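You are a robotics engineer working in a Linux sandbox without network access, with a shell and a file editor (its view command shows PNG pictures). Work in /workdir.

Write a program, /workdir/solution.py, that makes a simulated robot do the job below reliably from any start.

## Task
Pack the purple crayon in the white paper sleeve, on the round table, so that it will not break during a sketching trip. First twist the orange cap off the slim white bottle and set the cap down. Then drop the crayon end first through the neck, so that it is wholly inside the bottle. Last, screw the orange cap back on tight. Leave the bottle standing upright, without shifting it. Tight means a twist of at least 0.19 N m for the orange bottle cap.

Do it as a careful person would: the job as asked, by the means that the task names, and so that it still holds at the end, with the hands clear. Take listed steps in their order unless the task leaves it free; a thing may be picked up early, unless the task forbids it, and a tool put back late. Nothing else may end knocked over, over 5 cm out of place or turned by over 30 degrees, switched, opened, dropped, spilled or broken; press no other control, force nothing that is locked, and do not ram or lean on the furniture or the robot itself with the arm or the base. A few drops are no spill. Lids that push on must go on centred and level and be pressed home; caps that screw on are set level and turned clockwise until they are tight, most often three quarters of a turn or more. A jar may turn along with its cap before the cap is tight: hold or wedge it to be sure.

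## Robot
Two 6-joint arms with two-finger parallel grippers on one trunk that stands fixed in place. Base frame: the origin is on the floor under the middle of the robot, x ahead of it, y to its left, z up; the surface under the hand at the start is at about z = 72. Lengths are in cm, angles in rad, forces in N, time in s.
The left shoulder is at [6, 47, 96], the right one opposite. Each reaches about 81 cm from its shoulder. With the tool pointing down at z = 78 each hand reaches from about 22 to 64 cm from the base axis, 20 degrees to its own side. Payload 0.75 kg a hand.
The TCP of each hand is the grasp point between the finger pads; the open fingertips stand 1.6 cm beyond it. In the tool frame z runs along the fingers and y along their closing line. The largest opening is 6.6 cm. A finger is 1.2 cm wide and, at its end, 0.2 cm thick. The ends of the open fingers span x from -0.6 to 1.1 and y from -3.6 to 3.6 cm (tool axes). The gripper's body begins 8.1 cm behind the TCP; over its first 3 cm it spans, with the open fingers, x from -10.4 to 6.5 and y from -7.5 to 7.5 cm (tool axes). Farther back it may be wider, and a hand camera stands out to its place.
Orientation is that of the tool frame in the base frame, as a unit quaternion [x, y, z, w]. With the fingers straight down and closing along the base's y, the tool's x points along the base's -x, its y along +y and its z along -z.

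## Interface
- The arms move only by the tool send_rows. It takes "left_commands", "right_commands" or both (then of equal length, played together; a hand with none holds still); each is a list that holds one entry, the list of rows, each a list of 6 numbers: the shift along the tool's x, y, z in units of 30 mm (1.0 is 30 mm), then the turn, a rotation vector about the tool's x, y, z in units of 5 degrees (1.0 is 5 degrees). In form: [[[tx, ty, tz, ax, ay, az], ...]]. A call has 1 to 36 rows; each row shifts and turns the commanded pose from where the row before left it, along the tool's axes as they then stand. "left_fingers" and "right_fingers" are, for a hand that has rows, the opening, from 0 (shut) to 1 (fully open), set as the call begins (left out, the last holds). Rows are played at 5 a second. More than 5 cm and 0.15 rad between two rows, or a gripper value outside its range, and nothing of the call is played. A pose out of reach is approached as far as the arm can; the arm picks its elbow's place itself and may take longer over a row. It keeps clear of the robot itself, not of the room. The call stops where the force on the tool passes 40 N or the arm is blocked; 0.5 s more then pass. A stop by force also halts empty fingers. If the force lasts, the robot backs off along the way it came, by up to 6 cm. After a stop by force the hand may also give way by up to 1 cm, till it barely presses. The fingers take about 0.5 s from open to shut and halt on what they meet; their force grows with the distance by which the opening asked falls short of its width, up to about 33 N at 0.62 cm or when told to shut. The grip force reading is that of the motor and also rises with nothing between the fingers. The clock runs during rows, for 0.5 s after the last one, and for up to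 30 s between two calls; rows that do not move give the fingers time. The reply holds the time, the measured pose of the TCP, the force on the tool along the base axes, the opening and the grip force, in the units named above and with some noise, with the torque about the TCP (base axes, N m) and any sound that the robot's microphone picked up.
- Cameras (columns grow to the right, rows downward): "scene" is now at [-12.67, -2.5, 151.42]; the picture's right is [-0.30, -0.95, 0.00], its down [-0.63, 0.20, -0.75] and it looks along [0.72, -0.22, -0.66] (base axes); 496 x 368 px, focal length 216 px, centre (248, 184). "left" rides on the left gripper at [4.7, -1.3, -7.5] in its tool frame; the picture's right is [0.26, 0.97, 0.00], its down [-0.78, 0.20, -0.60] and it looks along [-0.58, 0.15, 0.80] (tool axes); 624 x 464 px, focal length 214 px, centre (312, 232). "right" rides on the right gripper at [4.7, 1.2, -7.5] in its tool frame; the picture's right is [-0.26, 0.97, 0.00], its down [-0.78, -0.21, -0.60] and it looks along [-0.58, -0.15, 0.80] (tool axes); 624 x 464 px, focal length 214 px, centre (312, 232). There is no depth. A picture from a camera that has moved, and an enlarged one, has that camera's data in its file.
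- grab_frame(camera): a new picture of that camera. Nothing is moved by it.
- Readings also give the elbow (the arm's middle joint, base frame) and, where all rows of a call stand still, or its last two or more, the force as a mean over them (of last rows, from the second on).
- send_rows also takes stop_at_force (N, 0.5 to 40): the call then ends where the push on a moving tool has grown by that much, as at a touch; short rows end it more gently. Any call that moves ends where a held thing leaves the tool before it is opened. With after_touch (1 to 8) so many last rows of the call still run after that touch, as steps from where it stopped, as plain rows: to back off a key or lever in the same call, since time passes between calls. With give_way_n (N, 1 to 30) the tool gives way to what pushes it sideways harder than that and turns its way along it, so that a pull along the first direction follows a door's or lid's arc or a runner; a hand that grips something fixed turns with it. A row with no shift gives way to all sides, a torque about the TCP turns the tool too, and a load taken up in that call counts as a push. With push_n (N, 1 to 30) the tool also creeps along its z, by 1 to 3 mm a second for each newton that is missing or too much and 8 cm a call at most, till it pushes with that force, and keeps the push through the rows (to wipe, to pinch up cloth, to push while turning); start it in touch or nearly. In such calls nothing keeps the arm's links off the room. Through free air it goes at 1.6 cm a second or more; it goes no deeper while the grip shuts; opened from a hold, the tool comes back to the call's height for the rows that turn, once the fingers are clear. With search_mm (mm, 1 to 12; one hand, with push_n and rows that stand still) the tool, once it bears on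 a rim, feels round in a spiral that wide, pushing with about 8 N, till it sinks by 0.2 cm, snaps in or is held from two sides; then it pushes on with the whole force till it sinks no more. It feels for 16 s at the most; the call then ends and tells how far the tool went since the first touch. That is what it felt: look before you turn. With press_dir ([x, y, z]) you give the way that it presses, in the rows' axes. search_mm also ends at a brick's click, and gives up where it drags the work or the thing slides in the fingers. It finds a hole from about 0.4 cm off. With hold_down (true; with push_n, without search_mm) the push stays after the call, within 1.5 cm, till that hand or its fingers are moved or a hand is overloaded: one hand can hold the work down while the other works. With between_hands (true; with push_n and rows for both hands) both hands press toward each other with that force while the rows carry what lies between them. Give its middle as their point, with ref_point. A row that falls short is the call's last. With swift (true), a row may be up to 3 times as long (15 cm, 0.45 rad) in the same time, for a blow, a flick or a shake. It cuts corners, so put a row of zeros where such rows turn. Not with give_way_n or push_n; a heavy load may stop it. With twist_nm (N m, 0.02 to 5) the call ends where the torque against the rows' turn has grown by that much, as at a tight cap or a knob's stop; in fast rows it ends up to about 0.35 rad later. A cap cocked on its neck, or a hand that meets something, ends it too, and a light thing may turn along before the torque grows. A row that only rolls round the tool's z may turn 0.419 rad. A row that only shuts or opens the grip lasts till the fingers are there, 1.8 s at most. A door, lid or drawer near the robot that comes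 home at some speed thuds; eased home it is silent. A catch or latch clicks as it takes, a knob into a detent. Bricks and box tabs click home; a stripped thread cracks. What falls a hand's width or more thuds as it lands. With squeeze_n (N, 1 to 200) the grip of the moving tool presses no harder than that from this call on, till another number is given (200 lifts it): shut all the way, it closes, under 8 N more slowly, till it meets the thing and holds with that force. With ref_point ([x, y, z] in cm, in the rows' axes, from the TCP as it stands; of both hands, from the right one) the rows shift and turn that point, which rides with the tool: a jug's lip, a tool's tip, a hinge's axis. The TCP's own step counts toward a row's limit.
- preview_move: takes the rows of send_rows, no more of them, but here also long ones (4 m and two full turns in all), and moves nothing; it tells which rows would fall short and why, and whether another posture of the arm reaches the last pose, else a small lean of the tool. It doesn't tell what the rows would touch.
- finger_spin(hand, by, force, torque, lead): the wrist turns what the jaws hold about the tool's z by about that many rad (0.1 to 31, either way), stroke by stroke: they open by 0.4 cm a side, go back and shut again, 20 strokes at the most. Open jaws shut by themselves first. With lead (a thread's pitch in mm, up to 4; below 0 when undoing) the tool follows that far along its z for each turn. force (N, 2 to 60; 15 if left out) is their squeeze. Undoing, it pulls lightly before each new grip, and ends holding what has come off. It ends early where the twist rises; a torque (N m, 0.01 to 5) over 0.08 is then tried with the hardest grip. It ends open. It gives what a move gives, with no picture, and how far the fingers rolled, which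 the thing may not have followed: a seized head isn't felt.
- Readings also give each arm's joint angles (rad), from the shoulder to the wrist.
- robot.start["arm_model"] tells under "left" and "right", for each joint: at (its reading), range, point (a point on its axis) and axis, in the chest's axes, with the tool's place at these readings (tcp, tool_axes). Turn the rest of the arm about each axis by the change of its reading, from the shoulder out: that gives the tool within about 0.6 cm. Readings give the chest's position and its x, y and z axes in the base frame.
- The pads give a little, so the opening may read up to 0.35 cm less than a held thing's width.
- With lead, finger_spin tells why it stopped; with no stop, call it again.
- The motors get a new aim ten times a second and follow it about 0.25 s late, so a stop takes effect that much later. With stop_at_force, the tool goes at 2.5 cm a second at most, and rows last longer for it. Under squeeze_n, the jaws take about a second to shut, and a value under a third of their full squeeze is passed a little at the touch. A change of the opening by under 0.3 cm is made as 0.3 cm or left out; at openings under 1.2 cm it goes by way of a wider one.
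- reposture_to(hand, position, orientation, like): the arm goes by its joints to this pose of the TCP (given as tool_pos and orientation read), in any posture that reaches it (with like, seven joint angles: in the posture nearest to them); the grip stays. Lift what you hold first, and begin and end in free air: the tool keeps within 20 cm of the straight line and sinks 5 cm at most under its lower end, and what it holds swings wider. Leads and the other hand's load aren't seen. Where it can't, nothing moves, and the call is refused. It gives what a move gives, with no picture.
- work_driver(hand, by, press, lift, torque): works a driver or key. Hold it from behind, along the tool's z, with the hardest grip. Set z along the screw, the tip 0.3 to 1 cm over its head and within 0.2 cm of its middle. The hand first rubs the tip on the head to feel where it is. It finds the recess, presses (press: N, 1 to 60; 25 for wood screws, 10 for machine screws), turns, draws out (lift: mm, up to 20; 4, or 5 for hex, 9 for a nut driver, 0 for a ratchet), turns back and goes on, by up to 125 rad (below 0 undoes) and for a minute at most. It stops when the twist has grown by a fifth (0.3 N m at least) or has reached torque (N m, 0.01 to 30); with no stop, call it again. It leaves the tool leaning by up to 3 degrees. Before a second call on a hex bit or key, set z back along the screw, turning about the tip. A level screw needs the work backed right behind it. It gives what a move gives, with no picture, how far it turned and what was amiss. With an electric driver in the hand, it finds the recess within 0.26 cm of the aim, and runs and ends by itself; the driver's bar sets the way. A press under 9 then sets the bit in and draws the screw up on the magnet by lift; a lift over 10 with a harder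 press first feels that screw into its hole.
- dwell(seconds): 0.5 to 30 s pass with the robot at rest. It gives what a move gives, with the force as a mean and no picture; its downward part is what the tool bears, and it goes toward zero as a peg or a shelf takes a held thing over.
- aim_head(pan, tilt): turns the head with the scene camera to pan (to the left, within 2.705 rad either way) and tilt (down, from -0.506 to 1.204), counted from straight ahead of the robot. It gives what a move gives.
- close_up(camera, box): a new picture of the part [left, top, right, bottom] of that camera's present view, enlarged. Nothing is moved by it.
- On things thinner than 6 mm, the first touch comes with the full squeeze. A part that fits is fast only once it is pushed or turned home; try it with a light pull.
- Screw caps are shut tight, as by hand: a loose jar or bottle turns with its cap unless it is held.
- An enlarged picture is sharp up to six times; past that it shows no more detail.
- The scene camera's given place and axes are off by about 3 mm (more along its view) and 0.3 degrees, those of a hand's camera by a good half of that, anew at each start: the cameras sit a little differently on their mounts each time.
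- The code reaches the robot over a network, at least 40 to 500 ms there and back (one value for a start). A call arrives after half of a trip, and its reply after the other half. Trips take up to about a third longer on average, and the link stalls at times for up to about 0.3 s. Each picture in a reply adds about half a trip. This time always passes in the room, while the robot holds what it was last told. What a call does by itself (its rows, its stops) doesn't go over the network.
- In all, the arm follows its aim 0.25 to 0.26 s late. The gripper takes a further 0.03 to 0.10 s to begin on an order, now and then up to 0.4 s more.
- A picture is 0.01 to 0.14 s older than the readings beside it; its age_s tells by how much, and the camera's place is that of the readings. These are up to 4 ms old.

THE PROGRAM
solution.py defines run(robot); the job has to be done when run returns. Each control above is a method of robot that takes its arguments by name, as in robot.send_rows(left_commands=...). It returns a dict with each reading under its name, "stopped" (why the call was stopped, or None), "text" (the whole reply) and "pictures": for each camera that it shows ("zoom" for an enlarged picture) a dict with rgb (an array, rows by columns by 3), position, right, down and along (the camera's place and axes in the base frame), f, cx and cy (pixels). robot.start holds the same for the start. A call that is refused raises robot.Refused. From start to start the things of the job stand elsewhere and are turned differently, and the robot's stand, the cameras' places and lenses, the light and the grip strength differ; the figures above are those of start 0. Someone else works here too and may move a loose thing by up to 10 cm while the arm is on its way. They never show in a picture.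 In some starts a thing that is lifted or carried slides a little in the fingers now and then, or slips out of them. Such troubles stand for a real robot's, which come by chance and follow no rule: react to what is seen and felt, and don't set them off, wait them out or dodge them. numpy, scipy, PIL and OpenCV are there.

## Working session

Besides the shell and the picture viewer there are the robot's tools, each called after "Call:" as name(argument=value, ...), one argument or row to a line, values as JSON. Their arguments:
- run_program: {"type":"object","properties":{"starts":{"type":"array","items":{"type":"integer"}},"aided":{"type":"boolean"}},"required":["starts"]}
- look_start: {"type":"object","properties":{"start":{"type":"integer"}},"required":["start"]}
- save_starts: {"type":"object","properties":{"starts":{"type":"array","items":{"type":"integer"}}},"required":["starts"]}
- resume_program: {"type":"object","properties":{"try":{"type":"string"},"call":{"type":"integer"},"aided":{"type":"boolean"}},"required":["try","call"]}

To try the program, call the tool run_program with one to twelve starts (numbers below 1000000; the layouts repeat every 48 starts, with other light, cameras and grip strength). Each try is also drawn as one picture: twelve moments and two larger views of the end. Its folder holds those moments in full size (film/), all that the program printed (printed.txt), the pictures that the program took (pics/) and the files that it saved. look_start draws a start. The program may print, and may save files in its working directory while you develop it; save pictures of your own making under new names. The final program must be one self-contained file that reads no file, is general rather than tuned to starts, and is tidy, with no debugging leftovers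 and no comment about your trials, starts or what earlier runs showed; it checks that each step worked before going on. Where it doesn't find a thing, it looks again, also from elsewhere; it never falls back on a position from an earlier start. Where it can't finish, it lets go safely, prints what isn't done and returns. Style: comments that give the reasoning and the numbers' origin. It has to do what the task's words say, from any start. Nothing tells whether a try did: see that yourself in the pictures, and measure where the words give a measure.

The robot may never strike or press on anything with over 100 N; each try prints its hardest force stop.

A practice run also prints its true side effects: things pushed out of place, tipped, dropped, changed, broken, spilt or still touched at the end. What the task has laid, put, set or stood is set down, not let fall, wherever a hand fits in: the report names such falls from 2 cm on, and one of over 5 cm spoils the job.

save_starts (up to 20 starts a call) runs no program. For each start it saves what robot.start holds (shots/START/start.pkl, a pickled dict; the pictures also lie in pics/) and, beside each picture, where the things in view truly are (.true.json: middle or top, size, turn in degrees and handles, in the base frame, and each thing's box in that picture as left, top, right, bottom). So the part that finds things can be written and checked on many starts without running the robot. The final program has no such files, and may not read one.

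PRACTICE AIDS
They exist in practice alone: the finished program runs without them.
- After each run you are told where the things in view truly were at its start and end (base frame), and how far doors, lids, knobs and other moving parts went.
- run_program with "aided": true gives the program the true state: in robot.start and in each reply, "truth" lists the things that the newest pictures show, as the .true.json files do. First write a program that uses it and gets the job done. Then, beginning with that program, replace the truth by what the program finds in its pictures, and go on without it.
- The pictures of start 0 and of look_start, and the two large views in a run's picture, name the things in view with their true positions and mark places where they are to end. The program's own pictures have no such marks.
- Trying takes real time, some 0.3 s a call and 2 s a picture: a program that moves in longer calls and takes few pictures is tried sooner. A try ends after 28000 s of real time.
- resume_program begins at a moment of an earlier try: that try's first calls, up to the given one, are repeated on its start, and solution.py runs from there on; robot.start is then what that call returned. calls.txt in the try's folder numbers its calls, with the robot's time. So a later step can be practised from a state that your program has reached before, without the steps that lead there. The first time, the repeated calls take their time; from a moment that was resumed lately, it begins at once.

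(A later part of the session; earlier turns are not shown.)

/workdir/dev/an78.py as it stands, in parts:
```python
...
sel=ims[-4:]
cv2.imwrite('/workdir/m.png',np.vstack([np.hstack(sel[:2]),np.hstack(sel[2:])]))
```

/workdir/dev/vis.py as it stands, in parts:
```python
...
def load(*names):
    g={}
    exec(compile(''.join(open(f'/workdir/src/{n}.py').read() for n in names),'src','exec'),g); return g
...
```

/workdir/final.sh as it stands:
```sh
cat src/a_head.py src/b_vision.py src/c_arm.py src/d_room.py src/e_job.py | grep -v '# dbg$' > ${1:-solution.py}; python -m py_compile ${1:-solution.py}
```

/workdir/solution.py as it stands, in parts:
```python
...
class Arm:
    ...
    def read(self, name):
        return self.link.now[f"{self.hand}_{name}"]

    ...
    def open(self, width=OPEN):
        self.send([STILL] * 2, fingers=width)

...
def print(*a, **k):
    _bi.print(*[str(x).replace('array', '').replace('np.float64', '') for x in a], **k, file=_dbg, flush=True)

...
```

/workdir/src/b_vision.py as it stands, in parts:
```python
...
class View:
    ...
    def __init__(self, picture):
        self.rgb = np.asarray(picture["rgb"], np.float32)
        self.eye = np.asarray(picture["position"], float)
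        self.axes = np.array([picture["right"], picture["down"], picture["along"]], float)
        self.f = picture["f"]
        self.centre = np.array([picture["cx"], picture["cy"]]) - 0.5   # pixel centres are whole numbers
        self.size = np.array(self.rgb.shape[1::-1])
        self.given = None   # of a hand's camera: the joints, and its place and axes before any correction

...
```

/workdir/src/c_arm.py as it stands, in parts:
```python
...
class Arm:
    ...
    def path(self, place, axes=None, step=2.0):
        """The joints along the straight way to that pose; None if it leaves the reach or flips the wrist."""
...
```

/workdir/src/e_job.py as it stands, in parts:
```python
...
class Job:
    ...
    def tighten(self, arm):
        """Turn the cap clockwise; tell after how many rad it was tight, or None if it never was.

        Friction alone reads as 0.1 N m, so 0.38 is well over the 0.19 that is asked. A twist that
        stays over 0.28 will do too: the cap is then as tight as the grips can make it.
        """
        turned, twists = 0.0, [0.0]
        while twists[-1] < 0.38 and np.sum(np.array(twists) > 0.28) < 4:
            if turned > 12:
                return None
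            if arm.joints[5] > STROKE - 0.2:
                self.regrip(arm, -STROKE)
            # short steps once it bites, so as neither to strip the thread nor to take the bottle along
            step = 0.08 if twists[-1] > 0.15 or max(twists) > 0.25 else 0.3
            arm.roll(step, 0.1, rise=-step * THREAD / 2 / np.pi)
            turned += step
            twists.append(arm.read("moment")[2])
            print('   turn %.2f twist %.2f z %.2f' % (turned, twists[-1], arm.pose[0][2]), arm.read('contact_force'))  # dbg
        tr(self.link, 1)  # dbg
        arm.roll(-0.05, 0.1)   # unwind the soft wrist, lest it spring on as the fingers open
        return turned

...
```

Call:
run_program(
  starts=[202,205,162],
  aided=true,
)

```text
start 202: the program ran to its end; ended at 294 s after 221 calls; force stops 0; side effects: varnish bottle is still touched; varnish bottle/cap is still touched; picture: runs/070_start202/film.png
truly, at the start (base frame, cm): empty varnish bottle middle [36.7, -15.6, 79.5], turned 69.0 degrees; crayon middle [49.6, 2.8, 72.4], turned -30.0 degrees; orange bottle cap middle [36.7, -15.6, 86.6], turned 69.0 degrees; narrow white paintbrush middle [62.2, 4.0, 79.2], turned -157.0 degrees; wide orange flat paintbrush middle [65.4, 11.1, 83.9], turned -107.0 degrees; white bottle cap middle [30.0, -47.1, 73.1], turned -135.0 degrees; black round paintbrush middle [67.0, 1.4, 84.4], turned -153.0 degrees; capped round paintbrush middle [68.4, 2.9, 85.7], turned -147.0 degrees; wide white paintbrush middle [65.2, 4.1, 79.3], turned -138.0 degrees; dark flat paintbrush middle [66.9, 9.7, 83.5], turned -115.0 degrees; fine round paintbrush middle [67.3, 2.5, 83.2], turned -130.0 degrees; small dark flat paintbrush middle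 [66.5, 8.9, 81.7], turned -114.0 degrees; medium flat paintbrush middle [67.2, 7.9, 82.1], turned -99.0 degrees
truly, at the end (base frame, cm): empty varnish bottle middle [36.7, -15.7, 79.5], turned 72.0 degrees; crayon middle [36.5, -16.1, 77.0], turned 72.0 degrees; orange bottle cap middle [36.7, -15.6, 86.7], turned -157.0 degrees; narrow white paintbrush middle [62.2, 4.0, 79.2], turned -157.0 degrees; white bottle cap middle [30.0, -47.1, 73.1], turned -135.0 degrees; dark putty eraser middle [69.0, -9.9, 72.9]; wide white paintbrush middle [65.2, 4.1, 79.3], turned -138.0 degrees; red brush pot middle [63.2, 5.5, 77.0], turned -135.0 degrees; black round paintbrush middle [67.0, 1.4, 84.4], turned -153.0 degrees; fine round paintbrush middle [67.3, 2.5, 83.2], turned -130.0 degrees; brown round paintbrush middle [67.7, 2.9, 82.8], turned -130.0 degrees; linseed oil bottle middle [72.8, -19.9, 79.1], turned -170.0 degrees; capped round paintbrush middle [68.4, 2.9, 85.7], turned -147.0 degrees; orange round paintbrush middle [68.5, 5.0, 84.0], turned -142.0 degrees; medium flat paintbrush middle [67.2, 7.9, 82.1], turned -99.0 degrees; small dark flat paintbrush middle [66.5, 8.9, 81.7], turned -114.0 degrees

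start 205: the program ran to its end; ended at 284 s after 237 calls; force stops 0; side effects: varnish bottle is still touched; varnish bottle/cap is still touched; picture: runs/070_start205/film.png
truly, at the start (base frame, cm): empty varnish bottle middle [41.5, -10.8, 79.5], turned -142.0 degrees; crayon middle [48.8, 3.0, 72.4], turned -17.0 degrees; orange bottle cap middle [41.5, -10.8, 86.6], turned -142.0 degrees
truly, at the end (base frame, cm): empty varnish bottle middle [41.7, -10.9, 79.5], turned -147.0 degrees; crayon middle [41.5, -11.1, 77.0], turned 104.0 degrees; orange bottle cap middle [41.7, -10.9, 86.7], turned -5.0 degrees; narrow white paintbrush middle [65.7, 7.6, 79.2], turned -157.0 degrees; dark putty eraser middle [72.5, -6.4, 72.9]; red brush pot middle [66.7, 9.0, 77.0], turned -135.0 degrees; wide white paintbrush middle [68.7, 7.6, 79.3], turned -138.0 degrees; black round paintbrush middle [70.6, 4.9, 84.4], turned -153.0 degrees; fine round paintbrush middle [70.8, 6.0, 83.2], turned -130.0 degrees; brown round paintbrush middle [71.2, 6.4, 82.8], turned -130.0 degrees; white bottle cap middle [33.5, -43.6, 73.1], turned -135.0 degrees; capped round paintbrush middle [71.9, 6.4, 85.7], turned -147.0 degrees; linseed oil bottle middle [76.3, -16.3, 79.1], turned -170.0 degrees; orange round paintbrush middle [72.1, 8.5, 84.0], turned -142.0 degrees; medium flat paintbrush middle [70.7, 11.4, 82.1], turned -99.0 degrees; small dark flat paintbrush middle [70.0, 12.4, 81.7], turned -114.0 degrees

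start 162: the program ran to its end; ended at 353 s after 262 calls; force stops 0; side effects: varnish bottle is still touched; varnish bottle/cap is still touched; picture: runs/070_start162/film.png
truly, at the start (base frame, cm): empty varnish bottle middle [56.4, -24.7, 79.5], turned 24.0 degrees; crayon middle [50.2, 5.9, 72.4], turned 136.0 degrees; orange bottle cap middle [56.4, -24.7, 86.6], turned 24.0 degrees; white bottle cap middle [33.5, -43.6, 73.1], turned -135.0 degrees
truly, at the end (base frame, cm): empty varnish bottle middle [48.0, -13.5, 79.5], turned 35.0 degrees; crayon middle [47.6, -13.8, 77.0], turned -142.0 degrees; orange bottle cap middle [48.0, -13.6, 86.7], turned 174.0 degrees; dark putty eraser middle [72.5, -6.4, 72.9]; narrow white paintbrush middle [65.7, 7.6, 79.2], turned -157.0 degrees; linseed oil bottle middle [76.3, -16.3, 79.1], turned -170.0 degrees; black round paintbrush middle [70.6, 4.9, 84.4], turned -153.0 degrees; wide white paintbrush middle [68.7, 7.6, 79.3], turned -138.0 degrees; red brush pot middle [66.7, 9.0, 77.0], turned -135.0 degrees; fine round paintbrush middle [70.8, 6.0, 83.2], turned -130.0 degrees; brown round paintbrush middle [71.2, 6.4, 82.8], turned -130.0 degrees; capped round paintbrush middle [71.9, 6.4, 85.7], turned -147.0 degrees; orange round paintbrush middle [72.1, 8.5, 84.0], turned -142.0 degrees; medium flat paintbrush middle [70.7, 11.4, 82.1], turned -99.0 degrees; small dark flat paintbrush middle [70.0, 12.4, 81.7], turned -114.0 degrees; white bottle cap middle [33.5, -43.6, 73.1], turned -135.0 degrees
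truly, parts that move: charcoal box tray slides from 0 (shut) to 82 (open) mm: 0 at the start, 0 to 0 on the way, 0 at the end
```

```bash
cd /workdir && for s in 202 205 162; do grep "   turn" runs/070_start$s/dbg.txt | tail -4 | awk '{printf "%s:%s ", $2, $4}'; echo; grep -h UNTWIST runs/070_start$s/dbg.txt; done
```

```text
3.90:0.13 4.20:0.11 4.50:0.28 4.58:0.39 
UNTWIST [-0.27, -0.37, -0.32, -0.32, -0.24, -0.24, -0.2, -0.2, -0.21, -0.13, -0.12, -0.08, -0.13, -0.13, -0.03, -0.09, -0.13, -0.11, -0.08, -0.03, -0.11, -0.13, -0.1, -0.14, -0.11, -0.1, -0.14, -0.1, -0.08, -0.17]
4.20:0.11 4.50:0.23 4.58:0.29 4.66:0.38 
UNTWIST [-0.29, -0.29, -0.33, -0.3, -0.26, -0.23, -0.21, -0.12, -0.06, -0.06, -0.1, -0.01, -0.03, -0.04, -0.07, -0.05, -0.01, -0.02, -0.05, -0.02, -0.07, -0.05, -0.02, -0.03, -0.04, -0.01, -0.04, -0.05, -0.02, -0.12]
4.50:0.18 4.58:0.26 4.66:0.33 4.74:0.38 
UNTWIST [-0.16, -0.24, -0.35, -0.31, -0.4, -0.28, -0.25, -0.27, -0.2, -0.25, -0.22, -0.14, -0.08, -0.09, -0.02, -0.06, -0.03, -0.03, -0.09, -0.13, -0.1, -0.09, -0.12, -0.11, -0.04, -0.07, -0.01, -0.11, -0.11, -0.1]
```

```bash
cd /workdir && python - <<'EOF'
p='src/e_job.py'
s=open(p).read()
s=s.replace("while twists[-1] < 0.38 and","while twists[-1] < 0.41 and").replace("so 0.38 is well over the 0.19","so 0.41 is well over the 0.19")
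open(p,'w').write(s)
EOF
sh final.sh && wc -l solution.py && awk 'length>120' solution.py; grep -nE "dbg|truth|open\(.*['\"]|pickle|start [0-9]|trial|earlier run" solution.py; grep -n "print(" solution.py; python - <<'EOF'
import ast,re
src=open('/workdir/solution.py').read(); t=ast.parse(src)
names=set()
for n in ast.walk(t):
    if isinstance(n,(ast.FunctionDef,ast.ClassDef)): names.add(n.name)
    if isinstance(n,ast.Name) and isinstance(n.ctx,ast.Store): names.add(n.id)
    if isinstance(n,ast.alias): names.add(n.asname or n.name)
    if isinstance(n,ast.Attribute) and isinstance(n.ctx,ast.Store): names.add(n.attr)
print([k for k in names if len(re.findall(r'\b'+re.escape(k)+r'\b',src))<2])
for f in ast.walk(t):
    if isinstance(f,ast.FunctionDef):
        st={n.id for n in ast.walk(f) if isinstance(n,ast.Name) and isinstance(n.ctx,ast.Store)}|{a.arg for a in f.args.args}
        ld={n.id for n in ast.walk(f) if isinstance(n,ast.Name) and isinstance(n.ctx,ast.Load)}
        if st-ld-{'_','self'}: print(f.name,st-ld-{'_','self'})
EOF
cp -r src old/src_final1; cp solution.py old/solution_final1.py
```

```text
1635 solution.py
1611:            print("The crayon was let go in the neck and is not on the table, but it does not show in the bottle.")
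1621:            print(f"{step.__name__}: {trouble}")
1635:    print("Not done: " + "; ".join(name for _, name in left) if left else "Done.")
['__call__']
```

Call:
run_program(
  starts=[34,35,36,37,38,39,40],
)

```text
start 34: the program ran to its end; ended at 301 s after 197 calls; force stops 0; side effects: none; picture: runs/071_start34/film.png
truly, at the start (base frame, cm): empty varnish bottle middle [34.6, -18.0, 79.5], turned 61.0 degrees; crayon middle [32.3, -0.5, 72.4], turned 51.0 degrees; orange bottle cap middle [34.6, -18.0, 86.6], turned 61.0 degrees; white bottle cap middle [30.0, -47.1, 73.1], turned -135.0 degrees; water tub middle [39.7, -66.0, 78.2], turned -153.0 degrees; paint tube middle [54.6, -55.6, 72.7], turned 130.0 degrees
truly, at the end (base frame, cm): empty varnish bottle middle [34.5, -18.3, 79.5], turned 58.0 degrees; orange bottle cap middle [34.5, -18.3, 86.6], turned 143.0 degrees; white bottle cap middle [30.0, -47.1, 73.1], turned -135.0 degrees; water tub middle [39.7, -66.0, 78.2], turned -153.0 degrees
truly, parts that move: charcoal box tray slides from 0 (shut) to 82 (open) mm: 0 at the start, 0 to 0 on the way, 0 at the end
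Done.

start 35: the program ran to its end; ended at 352 s after 228 calls; force stops 0; side effects: none; picture: runs/071_start35/film.png
truly, at the start (base frame, cm): empty varnish bottle middle [54.7, -8.8, 79.5], turned 115.0 degrees; crayon middle [47.6, -0.1, 72.4], turned -110.0 degrees; orange bottle cap middle [54.7, -8.8, 86.6], turned 115.0 degrees; white bottle cap middle [30.0, -40.0, 73.1], turned -135.0 degrees; narrow white paintbrush middle [62.2, 11.1, 79.2], turned -157.0 degrees; wide orange flat paintbrush middle [65.4, 18.1, 83.9], turned -107.0 degrees; black round paintbrush middle [67.0, 8.5, 84.4], turned -153.0 degrees; capped round paintbrush middle [68.4, 10.0, 85.7], turned -147.0 degrees; dark flat paintbrush middle [66.9, 16.8, 83.5], turned -115.0 degrees; wide white paintbrush middle [65.2, 11.2, 79.3], turned -138.0 degrees; fine round paintbrush middle [67.3, 9.6, 83.2], turned -130.0 degrees; small dark flat paintbrush middle [66.5, 16.0, 81.7], turned -114.0 degrees; medium flat paintbrush middle [67.2, 14.9, 82.1], turned -99.0 degrees; brown round paintbrush middle [67.7, 9.9, 82.8], turned -130.0 degrees; orange round paintbrush middle [68.5, 12.0, 84.0], turned -142.0 degrees; red brush pot middle [63.2, 12.6, 77.0], turned -135.0 degrees
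truly, at the end (base frame, cm): empty varnish bottle middle [54.9, -8.8, 79.5], turned 119.0 degrees; crayon middle [55.0, -8.8, 77.0], turned 130.0 degrees; white bottle cap middle [30.0, -40.0, 73.1], turned -135.0 degrees; water tub middle [39.7, -59.0, 78.2], turned -153.0 degrees
truly, parts that move: charcoal box tray slides from 0 (shut) to 82 (open) mm: 0 at the start, 0 to 0 on the way, 0 at the end
Done.

start 36: the program ran to its end; ended at 316 s after 226 calls; force stops 0; side effects: none; picture: runs/071_start36/film.png
truly, at the start (base frame, cm): empty varnish bottle middle [49.8, -16.5, 79.5], turned 169.0 degrees; crayon middle [52.4, -6.2, 72.4], turned -169.0 degrees; orange bottle cap middle [49.8, -16.5, 86.6], turned 169.0 degrees; white bottle cap middle [30.0, -40.0, 73.1], turned -135.0 degrees; narrow white paintbrush middle [62.2, 11.1, 79.2], turned -157.0 degrees; black round paintbrush middle [67.0, 8.5, 84.4], turned -153.0 degrees; wide orange flat paintbrush middle [65.4, 18.1, 83.9], turned -107.0 degrees
truly, at the end (base frame, cm): empty varnish bottle middle [49.7, -16.5, 79.5], turned 176.0 degrees; white bottle cap middle [30.0, -40.0, 73.1], turned -135.0 degrees; water tub middle [39.7, -59.0, 78.2], turned -153.0 degrees; orange bottle cap middle [49.7, -16.5, 86.6], turned -104.0 degrees; paint tube middle [54.6, -48.5, 72.7], turned 130.0 degrees
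truly, parts that move: charcoal box tray slides from 0 (shut) to 82 (open) mm: 0 at the start, 0 to 0 on the way, 0 at the end
Done.

start 37: the program ran to its end; ended at 265 s after 186 calls; force stops 0; side effects: none; picture: runs/071_start37/film.png
truly, at the start (base frame, cm): empty varnish bottle middle [31.1, -20.8, 79.5], turned -96.0 degrees; crayon middle [36.1, 11.0, 72.4], turned 46.0 degrees; orange bottle cap middle [31.1, -20.8, 86.6], turned -96.0 degrees; narrow white paintbrush middle [58.6, 7.6, 79.2], turned -157.0 degrees; black round paintbrush middle [63.5, 4.9, 84.4], turned -153.0 degrees; capped round paintbrush middle [64.9, 6.4, 85.7], turned -147.0 degrees; wide orange flat paintbrush middle [61.9, 14.6, 83.9], turned -107.0 degrees; wide white paintbrush middle [61.6, 7.6, 79.3], turned -138.0 degrees; fine round paintbrush middle [63.8, 6.0, 83.2], turned -130.0 degrees; brown round paintbrush middle [64.2, 6.4, 82.8], turned -130.0 degrees; dark flat paintbrush middle [63.4, 13.3, 83.5], turned -115.0 degrees; small dark flat paintbrush middle [62.9, 12.4, 81.7], turned -114.0 degrees; orange round paintbrush middle [65.0, 8.5, 84.0], turned -142.0 degrees; medium flat paintbrush middle [63.6, 11.4, 82.1], turned -99.0 degrees; red brush pot middle [59.7, 9.1, 77.0], turned -135.0 degrees; white bottle cap middle [26.4, -43.6, 73.1], turned -135.0 degrees
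truly, at the end (base frame, cm): empty varnish bottle middle [31.3, -20.7, 79.5], turned -89.0 degrees; crayon middle [31.3, -20.9, 76.9], turned -93.0 degrees; orange bottle cap middle [31.3, -20.8, 86.6], turned -7.0 degrees; white bottle cap middle [26.4, -43.6, 73.1], turned -135.0 degrees; water tub middle [36.2, -62.5, 78.2], turned -153.0 degrees; paint tube middle [51.1, -52.1, 72.7], turned 130.0 degrees; tube cap middle [54.7, -49.0, 73.1], turned 130.0 degrees
Done.

start 38: the program ran to its end; ended at 383 s after 246 calls; force stops 0; side effects: none; picture: runs/071_start38/film.png
truly, at the start (base frame, cm): empty varnish bottle middle [59.6, -10.5, 79.5], turned -43.0 degrees; crayon middle [40.5, -10.4, 72.4], turned -153.0 degrees; orange bottle cap middle [59.6, -10.5, 86.6], turned -43.0 degrees; white bottle cap middle [33.5, -43.6, 73.1], turned -135.0 degrees
truly, at the end (base frame, cm): empty varnish bottle middle [59.8, -10.5, 79.5], turned -47.0 degrees; crayon middle [60.0, -10.7, 77.0], turned -120.0 degrees; white bottle cap middle [33.5, -43.6, 73.1], turned -135.0 degrees; water tub middle [43.3, -62.5, 78.2], turned -153.0 degrees
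truly, parts that move: charcoal box tray slides from 0 (shut) to 82 (open) mm: 0 at the start, 0 to 0 on the way, 0 at the end
Done.

start 39: the program ran to its end; ended at 304 s after 232 calls; force stops 0; side effects: none; picture: runs/071_start39/film.png
truly, at the start (base frame, cm): empty varnish bottle middle [41.6, -13.7, 79.5], turned 111.0 degrees; crayon middle [59.3, -3.7, 72.4], turned 18.0 degrees; orange bottle cap middle [41.6, -13.7, 86.6], turned 111.0 degrees
truly, at the end (base frame, cm): empty varnish bottle middle [41.7, -13.5, 79.5], turned 106.0 degrees; crayon middle [41.7, -13.6, 76.9], turned 138.0 degrees; white bottle cap middle [33.5, -43.6, 73.1], turned -135.0 degrees; orange bottle cap middle [41.7, -13.5, 86.6], turned -164.0 degrees; water tub middle [43.3, -62.5, 78.2], turned -153.0 degrees
Done.

start 40: the program ran to its end; ended at 330 s after 221 calls; force stops 0; side effects: none; picture: runs/071_start40/film.png
truly, at the start (base frame, cm): empty varnish bottle middle [43.9, -17.6, 79.5], turned -129.0 degrees; crayon middle [40.0, -1.3, 72.4], turned 51.0 degrees; orange bottle cap middle [43.9, -17.6, 86.6], turned -129.0 degrees; water tub middle [39.7, -59.0, 78.2], turned -153.0 degrees; white bottle cap middle [30.0, -40.0, 73.1], turned -135.0 degrees; paint tube middle [54.6, -48.5, 72.7], turned 130.0 degrees; tube cap middle [58.2, -45.5, 73.1], turned 130.0 degrees; paint tube middle [56.2, -50.3, 72.7], turned 130.0 degrees; tube cap middle [59.8, -47.3, 73.1], turned 130.0 degrees; paint tube middle [57.8, -52.0, 72.7], turned 130.0 degrees; tube cap middle [61.4, -49.0, 73.1], turned 130.0 degrees; paint tube middle [59.1, -54.0, 72.7], turned 130.0 degrees; tube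 cap middle [62.7, -51.0, 73.1], turned 130.0 degrees; paint tube middle [65.2, -38.9, 72.7], turned 131.0 degrees; paint tube middle [60.9, -55.6, 72.7], turned 130.0 degrees; paint tube middle [66.6, -40.8, 72.7], turned 131.0 degrees
truly, at the end (base frame, cm): empty varnish bottle middle [44.1, -17.5, 79.5], turned -128.0 degrees; crayon middle [44.0, -17.4, 77.0], turned 69.0 degrees; white bottle cap middle [30.0, -40.0, 73.1], turned -135.0 degrees; orange bottle cap middle [44.1, -17.5, 86.6], turned -41.0 degrees; water tub middle [39.7, -59.0, 78.2], turned -153.0 degrees; paint tube middle [54.6, -48.5, 72.7], turned 130.0 degrees
truly, parts that move: charcoal box tray slides from 0 (shut) to 82 (open) mm: 0 at the start, 0 to 0 on the way, 0 at the end
Done.
```

```bash
cd /workdir && cat > dev/check.py <<'EOF'
import sys, glob, json, os, cv2, numpy as np
cols=[]
for d in sorted(glob.glob(f'/workdir/runs/{sys.argv[1]}*')):
    js=sorted(glob.glob(d+'/pics/*_zoom.json'),key=lambda p:int(os.path.basename(p).split('_')[0]))
    info=[(p,json.load(open(p))) for p in js]
    down=[p for p,j in info if j['along'][2]<-0.8 and 100<j['position'][2]<106 and j['f']>1200]
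    last=js[-1]
    ims=[]
    for p,frac in ((down[-1] if down else last,0.75),(last,1.0)):
        im=cv2.imread(p[:-5]+'.png'); h,w=im.shape[:2]; s=int(h*frac)
        im=im[(h-s)//2:(h+s)//2,(w-s)//2:(w+s)//2]
        im=cv2.resize(im,(210,210),interpolation=cv2.INTER_AREA)
        if frac<1: im=np.uint8(255*(im/255.)**0.6)
        ims.append(im)
    c=np.vstack(ims); cv2.putText(c,d.split('start')[-1],(4,20),0,0.7,(0,0,255),2); cols.append(c)
cv2.imwrite('/workdir/m.png',np.hstack(cols))
EOF
python dev/check.py 071; cat runs/071*/printed.txt | sort | uniq -c
```

```text
      7 Done.
```

View /workdir/m.png

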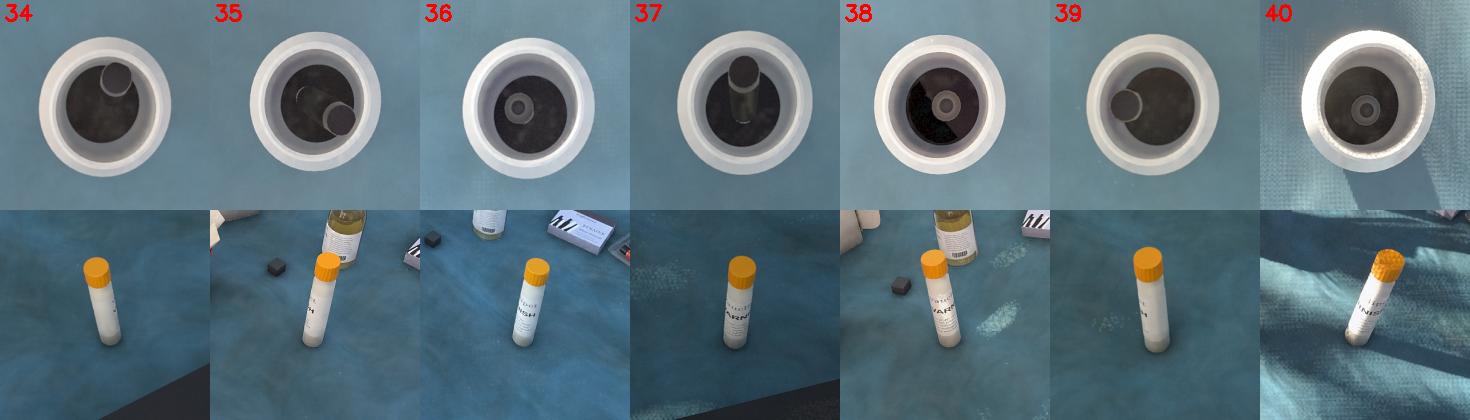

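Call:
run_program(
  starts=[41,42,43,44,45,46,47],
)

```text
start 41: the program ran to its end; ended at 296 s after 225 calls; force stops 0; side effects: none; picture: runs/072_start41/film.png
truly, at the start (base frame, cm): empty varnish bottle middle [37.4, -21.0, 79.5], turned 56.0 degrees; crayon middle [36.7, -4.3, 72.4], turned -100.0 degrees; orange bottle cap middle [37.4, -21.0, 86.6], turned 56.0 degrees; white bottle cap middle [33.5, -43.6, 73.1], turned -135.0 degrees; water tub middle [43.3, -62.5, 78.2], turned -153.0 degrees
truly, at the end (base frame, cm): empty varnish bottle middle [37.5, -20.8, 79.5], turned 58.0 degrees; crayon middle [37.6, -20.9, 77.0], turned 130.0 degrees; orange bottle cap middle [37.5, -20.8, 86.6], turned 140.0 degrees; white bottle cap middle [33.5, -43.6, 73.1], turned -135.0 degrees; water tub middle [43.3, -62.5, 78.2], turned -153.0 degrees
truly, parts that move: charcoal box tray slides from 0 (shut) to 82 (open) mm: 0 at the start, 0 to 0 on the way, 0 at the end
Done.

start 42: the program ran to its end; ended at 351 s after 231 calls; force stops 0; side effects: none; picture: runs/072_start42/film.png
truly, at the start (base frame, cm): empty varnish bottle middle [49.6, -18.0, 79.5], turned 128.0 degrees; crayon middle [44.4, 5.9, 72.4], turned -4.0 degrees; orange bottle cap middle [49.6, -18.0, 86.6], turned 128.0 degrees; white bottle cap middle [30.0, -40.0, 73.1], turned -135.0 degrees; water tub middle [39.7, -59.0, 78.2], turned -153.0 degrees; paint tube middle [54.6, -48.5, 72.7], turned 130.0 degrees; tube cap middle [58.2, -45.5, 73.1], turned 130.0 degrees; paint tube middle [56.2, -50.3, 72.7], turned 130.0 degrees; tube cap middle [59.8, -47.3, 73.1], turned 130.0 degrees; paint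 tube middle [57.8, -52.0, 72.7], turned 130.0 degrees; tube cap middle [61.4, -49.0, 73.1], turned 130.0 degrees; paint tube middle [65.2, -38.9, 72.7], turned 131.0 degrees; paint tube middle [66.6, -40.8, 72.7], turned 131.0 degrees; tube cap middle [68.8, -35.8, 73.1], turned 131.0 degrees; paint tube middle [59.1, -54.0, 72.7], turned 130.0 degrees; tube cap middle [62.7, -51.0, 73.1], turned 130.0 degrees
truly, at the end (base frame, cm): empty varnish bottle middle [49.8, -17.8, 79.5], turned 131.0 degrees; crayon middle [49.7, -17.9, 77.0], turned 40.0 degrees; white bottle cap middle [30.0, -40.0, 73.1], turned -135.0 degrees; water tub middle [39.7, -59.0, 78.2], turned -153.0 degrees; orange bottle cap middle [49.8, -17.8, 86.6], turned -139.0 degrees; paint tube middle [54.6, -48.5, 72.7], turned 130.0 degrees
truly, parts that move: charcoal box tray slides from 0 (shut) to 82 (open) mm: 0 at the start, 0 to 0 on the way, 0 at the end
Done.

start 43: the program ran to its end; ended at 334 s after 235 calls; force stops 0; side effects: none; picture: runs/072_start43/film.png
truly, at the start (base frame, cm): empty varnish bottle middle [43.1, -22.0, 79.5], turned -72.0 degrees; crayon middle [43.8, 5.9, 72.4], turned 106.0 degrees; orange bottle cap middle [43.1, -22.0, 86.6], turned -72.0 degrees; white bottle cap middle [30.0, -40.0, 73.1], turned -135.0 degrees; water tub middle [39.7, -59.0, 78.2], turned -153.0 degrees; narrow white paintbrush middle [62.2, 11.1, 79.2], turned -157.0 degrees; paint tube middle [54.6, -48.5, 72.7], turned 130.0 degrees; black round paintbrush middle [67.0, 8.5, 84.4], turned -153.0 degrees; tube cap middle [58.2, -45.5, 73.1], turned 130.0 degrees; capped round paintbrush middle [68.4, 10.0, 85.7], turned -147.0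 degrees; wide white paintbrush middle [65.2, 11.2, 79.3], turned -138.0 degrees; fine round paintbrush middle [67.3, 9.6, 83.2], turned -130.0 degrees
truly, at the end (base frame, cm): empty varnish bottle middle [43.4, -21.9, 79.5], turned -70.0 degrees; crayon middle [43.3, -21.8, 77.0], turned 177.0 degrees; orange bottle cap middle [43.4, -21.9, 86.6], turned 10.0 degrees; white bottle cap middle [30.0, -40.0, 73.1], turned -135.0 degrees; water tub middle [39.7, -59.0, 78.2], turned -153.0 degrees
truly, parts that move: charcoal box tray slides from 0 (shut) to 82 (open) mm: 0 at the start, 0 to 0 on the way, 0 at the end
Done.

start 44: the program ran to its end; ended at 100 s after 108 calls; force stops 0; side effects: none; picture: runs/072_start44/film.png
truly, at the start (base frame, cm): empty varnish bottle middle [29.8, -16.5, 79.5], turned -123.0 degrees; crayon middle [54.1, -0.1, 72.4], turned 140.0 degrees; orange bottle cap middle [29.8, -16.5, 86.6], turned -123.0 degrees; white bottle cap middle [30.0, -40.0, 73.1], turned -135.0 degrees; water tub middle [39.8, -59.0, 78.2], turned -153.0 degrees; narrow white paintbrush middle [62.2, 11.1, 79.2], turned -157.0 degrees; paint tube middle [54.6, -48.5, 72.7], turned 130.0 degrees; tube cap middle [58.2, -45.5, 73.1], turned 130.0 degrees; black round paintbrush middle [67.0, 8.5, 84.4], turned -153.0 degrees
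truly, at the end (base frame, cm): empty varnish bottle middle [29.8, -16.5, 79.5], turned -123.0 degrees; crayon middle [54.1, -0.1, 72.4], turned 140.0 degrees; orange bottle cap middle [29.8, -16.5, 86.6], turned -123.0 degrees; white bottle cap middle [30.0, -40.0, 73.1], turned -135.0 degrees; water tub middle [39.8, -59.0, 78.2], turned -153.0 degrees
uncap: reposture_to was refused: it found no way there; nothing moved
uncap: reposture_to was refused: it found no way there; nothing moved
uncap: reposture_to was refused: it found no way there; nothing moved
uncap: reposture_to was refused: it found no way there; nothing moved
uncap: reposture_to was refused: it found no way there; nothing moved
Not done: take the cap off and set it down; drop the crayon in; screw the cap on tight

start 45: the program ran to its end; ended at 316 s after 228 calls; force stops 0; side effects: none; picture: runs/072_start45/film.png
truly, at the start (base frame, cm): empty varnish bottle middle [57.3, -18.5, 79.5], turned -115.0 degrees; crayon middle [37.6, 14.3, 72.4], turned 49.0 degrees; orange bottle cap middle [57.3, -18.5, 86.6], turned -115.0 degrees; narrow white paintbrush middle [62.2, 11.1, 79.2], turned -157.0 degrees; black round paintbrush middle [67.0, 8.5, 84.4], turned -153.0 degrees; wide orange flat paintbrush middle [65.4, 18.2, 83.9], turned -107.0 degrees; white bottle cap middle [30.0, -40.0, 73.1], turned -135.0 degrees
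truly, at the end (base frame, cm): empty varnish bottle middle [57.4, -18.4, 79.5], turned -110.0 degrees; crayon middle [57.2, -18.4, 77.0], turned 53.0 degrees; white bottle cap middle [30.0, -40.0, 73.1], turned -135.0 degrees; water tub middle [39.8, -59.0, 78.2], turned -153.0 degrees; orange bottle cap middle [57.4, -18.4, 86.6], turned -30.0 degrees; paint tube middle [54.6, -48.5, 72.7], turned 130.0 degrees
truly, parts that move: charcoal box tray slides from 0 (shut) to 82 (open) mm: 0 at the start, 0 to 0 on the way, 0 at the end
Done.

start 46: the program ran to its end; ended at 293 s after 223 calls; force stops 0; side effects: none; picture: runs/072_start46/film.png
truly, at the start (base frame, cm): empty varnish bottle middle [54.2, -17.5, 79.5], turned 93.0 degrees; crayon middle [49.1, 11.0, 72.4], turned -176.0 degrees; orange bottle cap middle [54.2, -17.5, 86.6], turned 93.0 degrees; white bottle cap middle [30.0, -40.0, 73.1], turned -135.0 degrees; narrow white paintbrush middle [62.2, 11.1, 79.2], turned -157.0 degrees; wide orange flat paintbrush middle [65.4, 18.2, 83.9], turned -107.0 degrees; black round paintbrush middle [67.0, 8.5, 84.4], turned -153.0 degrees; capped round paintbrush middle [68.4, 10.0, 85.7], turned -147.0 degrees; wide white paintbrush middle [65.2, 11.2, 79.3], turned -138.0 degrees
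truly, at the end (base frame, cm): empty varnish bottle middle [54.4, -17.3, 79.5], turned 94.0 degrees; crayon middle [54.4, -17.4, 77.0], turned -12.0 degrees; white bottle cap middle [30.0, -40.0, 73.1], turned -135.0 degrees; water tub middle [39.8, -59.0, 78.2], turned -153.0 degrees; orange bottle cap middle [54.4, -17.3, 86.6], turned -178.0 degrees; paint tube middle [54.6, -48.5, 72.7], turned 130.0 degrees
truly, parts that move: charcoal box tray slides from 0 (shut) to 82 (open) mm: 0 at the start, 0 to 0 on the way, 0 at the end
Done.

start 47: the program ran to its end; ended at 513 s after 342 calls; force stops 0; side effects: none; picture: runs/072_start47/film.png
truly, at the start (base frame, cm): empty varnish bottle middle [35.3, -22.6, 79.5], turned 114.0 degrees; crayon middle [50.3, 12.0, 72.4], turned -126.0 degrees; orange bottle cap middle [35.3, -22.6, 86.6], turned 114.0 degrees; white bottle cap middle [30.0, -40.0, 73.1], turned -135.0 degrees; water tub middle [39.7, -59.0, 78.2], turned -153.0 degrees; narrow white paintbrush middle [62.2, 11.1, 79.2], turned -157.0 degrees; tube cap middle [58.2, -45.5, 73.1], turned 130.0 degrees; paint tube middle [54.6, -48.5, 72.7], turned 130.0 degrees; black round paintbrush middle [67.0, 8.5, 84.4], turned -153.0 degrees; capped round paintbrush middle [68.4, 10.0, 85.7], turned -147.0 degrees; wide white paintbrush middle [65.2, 11.2, 79.3], turned -138.0 degrees; fine round paintbrush middle [67.3, 9.6, 83.2], turned -130.0 degrees; wide orange flat paintbrush middle [65.4, 18.1, 83.9], turned -107.0 degrees
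truly, at the end (base frame, cm): empty varnish bottle middle [35.5, -22.6, 79.5], turned 116.0 degrees; crayon middle [35.3, -23.2, 77.0], turned 58.0 degrees; orange bottle cap middle [35.5, -22.6, 86.6], turned 39.0 degrees; white bottle cap middle [30.0, -40.0, 73.1], turned -135.0 degrees; water tub middle [39.7, -59.0, 78.2], turned -153.0 degrees
uncap: the bottle turns along with its cap
uncap: the bottle turns along with its cap
put_back: reposture_to was refused: it found no way there; nothing moved
put_back: reposture_to was refused: it found no way there; nothing moved
put_back: reposture_to was refused: it found no way there; nothing moved
Done.
```

```bash
cd /workdir; ls; ls runs | tail -20; cat runs/072_start44/printed.txt; echo; cut -c1-220 runs/072_start44/calls.txt | head -80
```

```text
__pycache__
dev
final.sh
lay.py
m.png
m2.png
m_010_start17.png
m_010_start19.png
mk.sh
mont.py
old
pics
runs
shots
solution.py
src
start0
069_start206
069_start207
069_start208
070_start162
070_start202
070_start205
071_start34
071_start35
071_start36
071_start37
071_start38
071_start39
071_start40
072_start41
072_start42
072_start43
072_start44
072_start45
072_start46
072_start47
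uncap: reposture_to was refused: it found no way there; nothing moved
uncap: reposture_to was refused: it found no way there; nothing moved
uncap: reposture_to was refused: it found no way there; nothing moved
uncap: reposture_to was refused: it found no way there; nothing moved
uncap: reposture_to was refused: it found no way there; nothing moved
Not done: take the cap off and set it down; drop the crayon in; screw the cap on tight

1 1.5 s reposture_to
2 3.3 s reposture_to
3 5.0 s reposture_to
4 5.1 s close_up
5 5.2 s close_up
6 5.3 s close_up
7 5.6 s close_up
8 5.7 s grab_frame
9 7.0 s reposture_to
10 7.1 s close_up
11 8.6 s reposture_to
12 8.7 s close_up
13 10.5 s reposture_to
14 10.6 s close_up
15 12.9 s reposture_to
16 13.0 s close_up
17 14.8 s reposture_to
18 14.8 s close_up
19 16.7 s reposture_to
20 16.7 s close_up
21 19.0 s send_rows
22 20.7 s reposture_to
23 20.8 s close_up
24 23.0 s reposture_to
25 23.1 s close_up
26 24.4 s reposture_to
27 24.6 s close_up
28 26.4 s reposture_to
29 26.5 s close_up
30 29.1 s reposture_to
31 29.1 s close_up
32 30.9 s reposture_to
33 31.0 s close_up
34 32.9 s reposture_to
35 32.9 s close_up
36 35.2 s send_rows
37 37.0 s reposture_to
38 37.0 s close_up
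39 37.1 s close_up
40 37.3 s grab_frame
41 39.5 s reposture_to
42 41.0 s reposture_to
43 42.2 s reposture_to
44 43.2 s reposture_to
45 45.4 s send_rows
46 47.6 s reposture_to
47 49.7 s reposture_to
48 49.8 s close_up
49 49.9 s close_up
50 50.1 s grab_frame
51 52.4 s reposture_to
52 53.9 s reposture_to
53 55.0 s reposture_to
54 56.0 s reposture_to
55 58.0 s send_rows
56 60.2 s reposture_to
57 62.4 s reposture_to
58 62.4 s close_up
59 62.5 s close_up
60 62.7 s grab_frame
61 64.9 s reposture_to
62 66.5 s reposture_to
63 67.6 s reposture_to
64 68.6 s reposture_to
65 70.6 s send_rows
66 72.8 s reposture_to
67 74.9 s reposture_to
68 75.0 s close_up
69 75.1 s close_up
70 75.3 s grab_frame
71 77.5 s reposture_to
72 79.0 s reposture_to
73 80.2 s reposture_to
74 81.2 s reposture_to
75 83.4 s send_rows
76 85.6 s reposture_to
77 87.7 s reposture_to
78 87.8 s close_up
79 87.9 s close_up
80 88.1 s grab_frame
```

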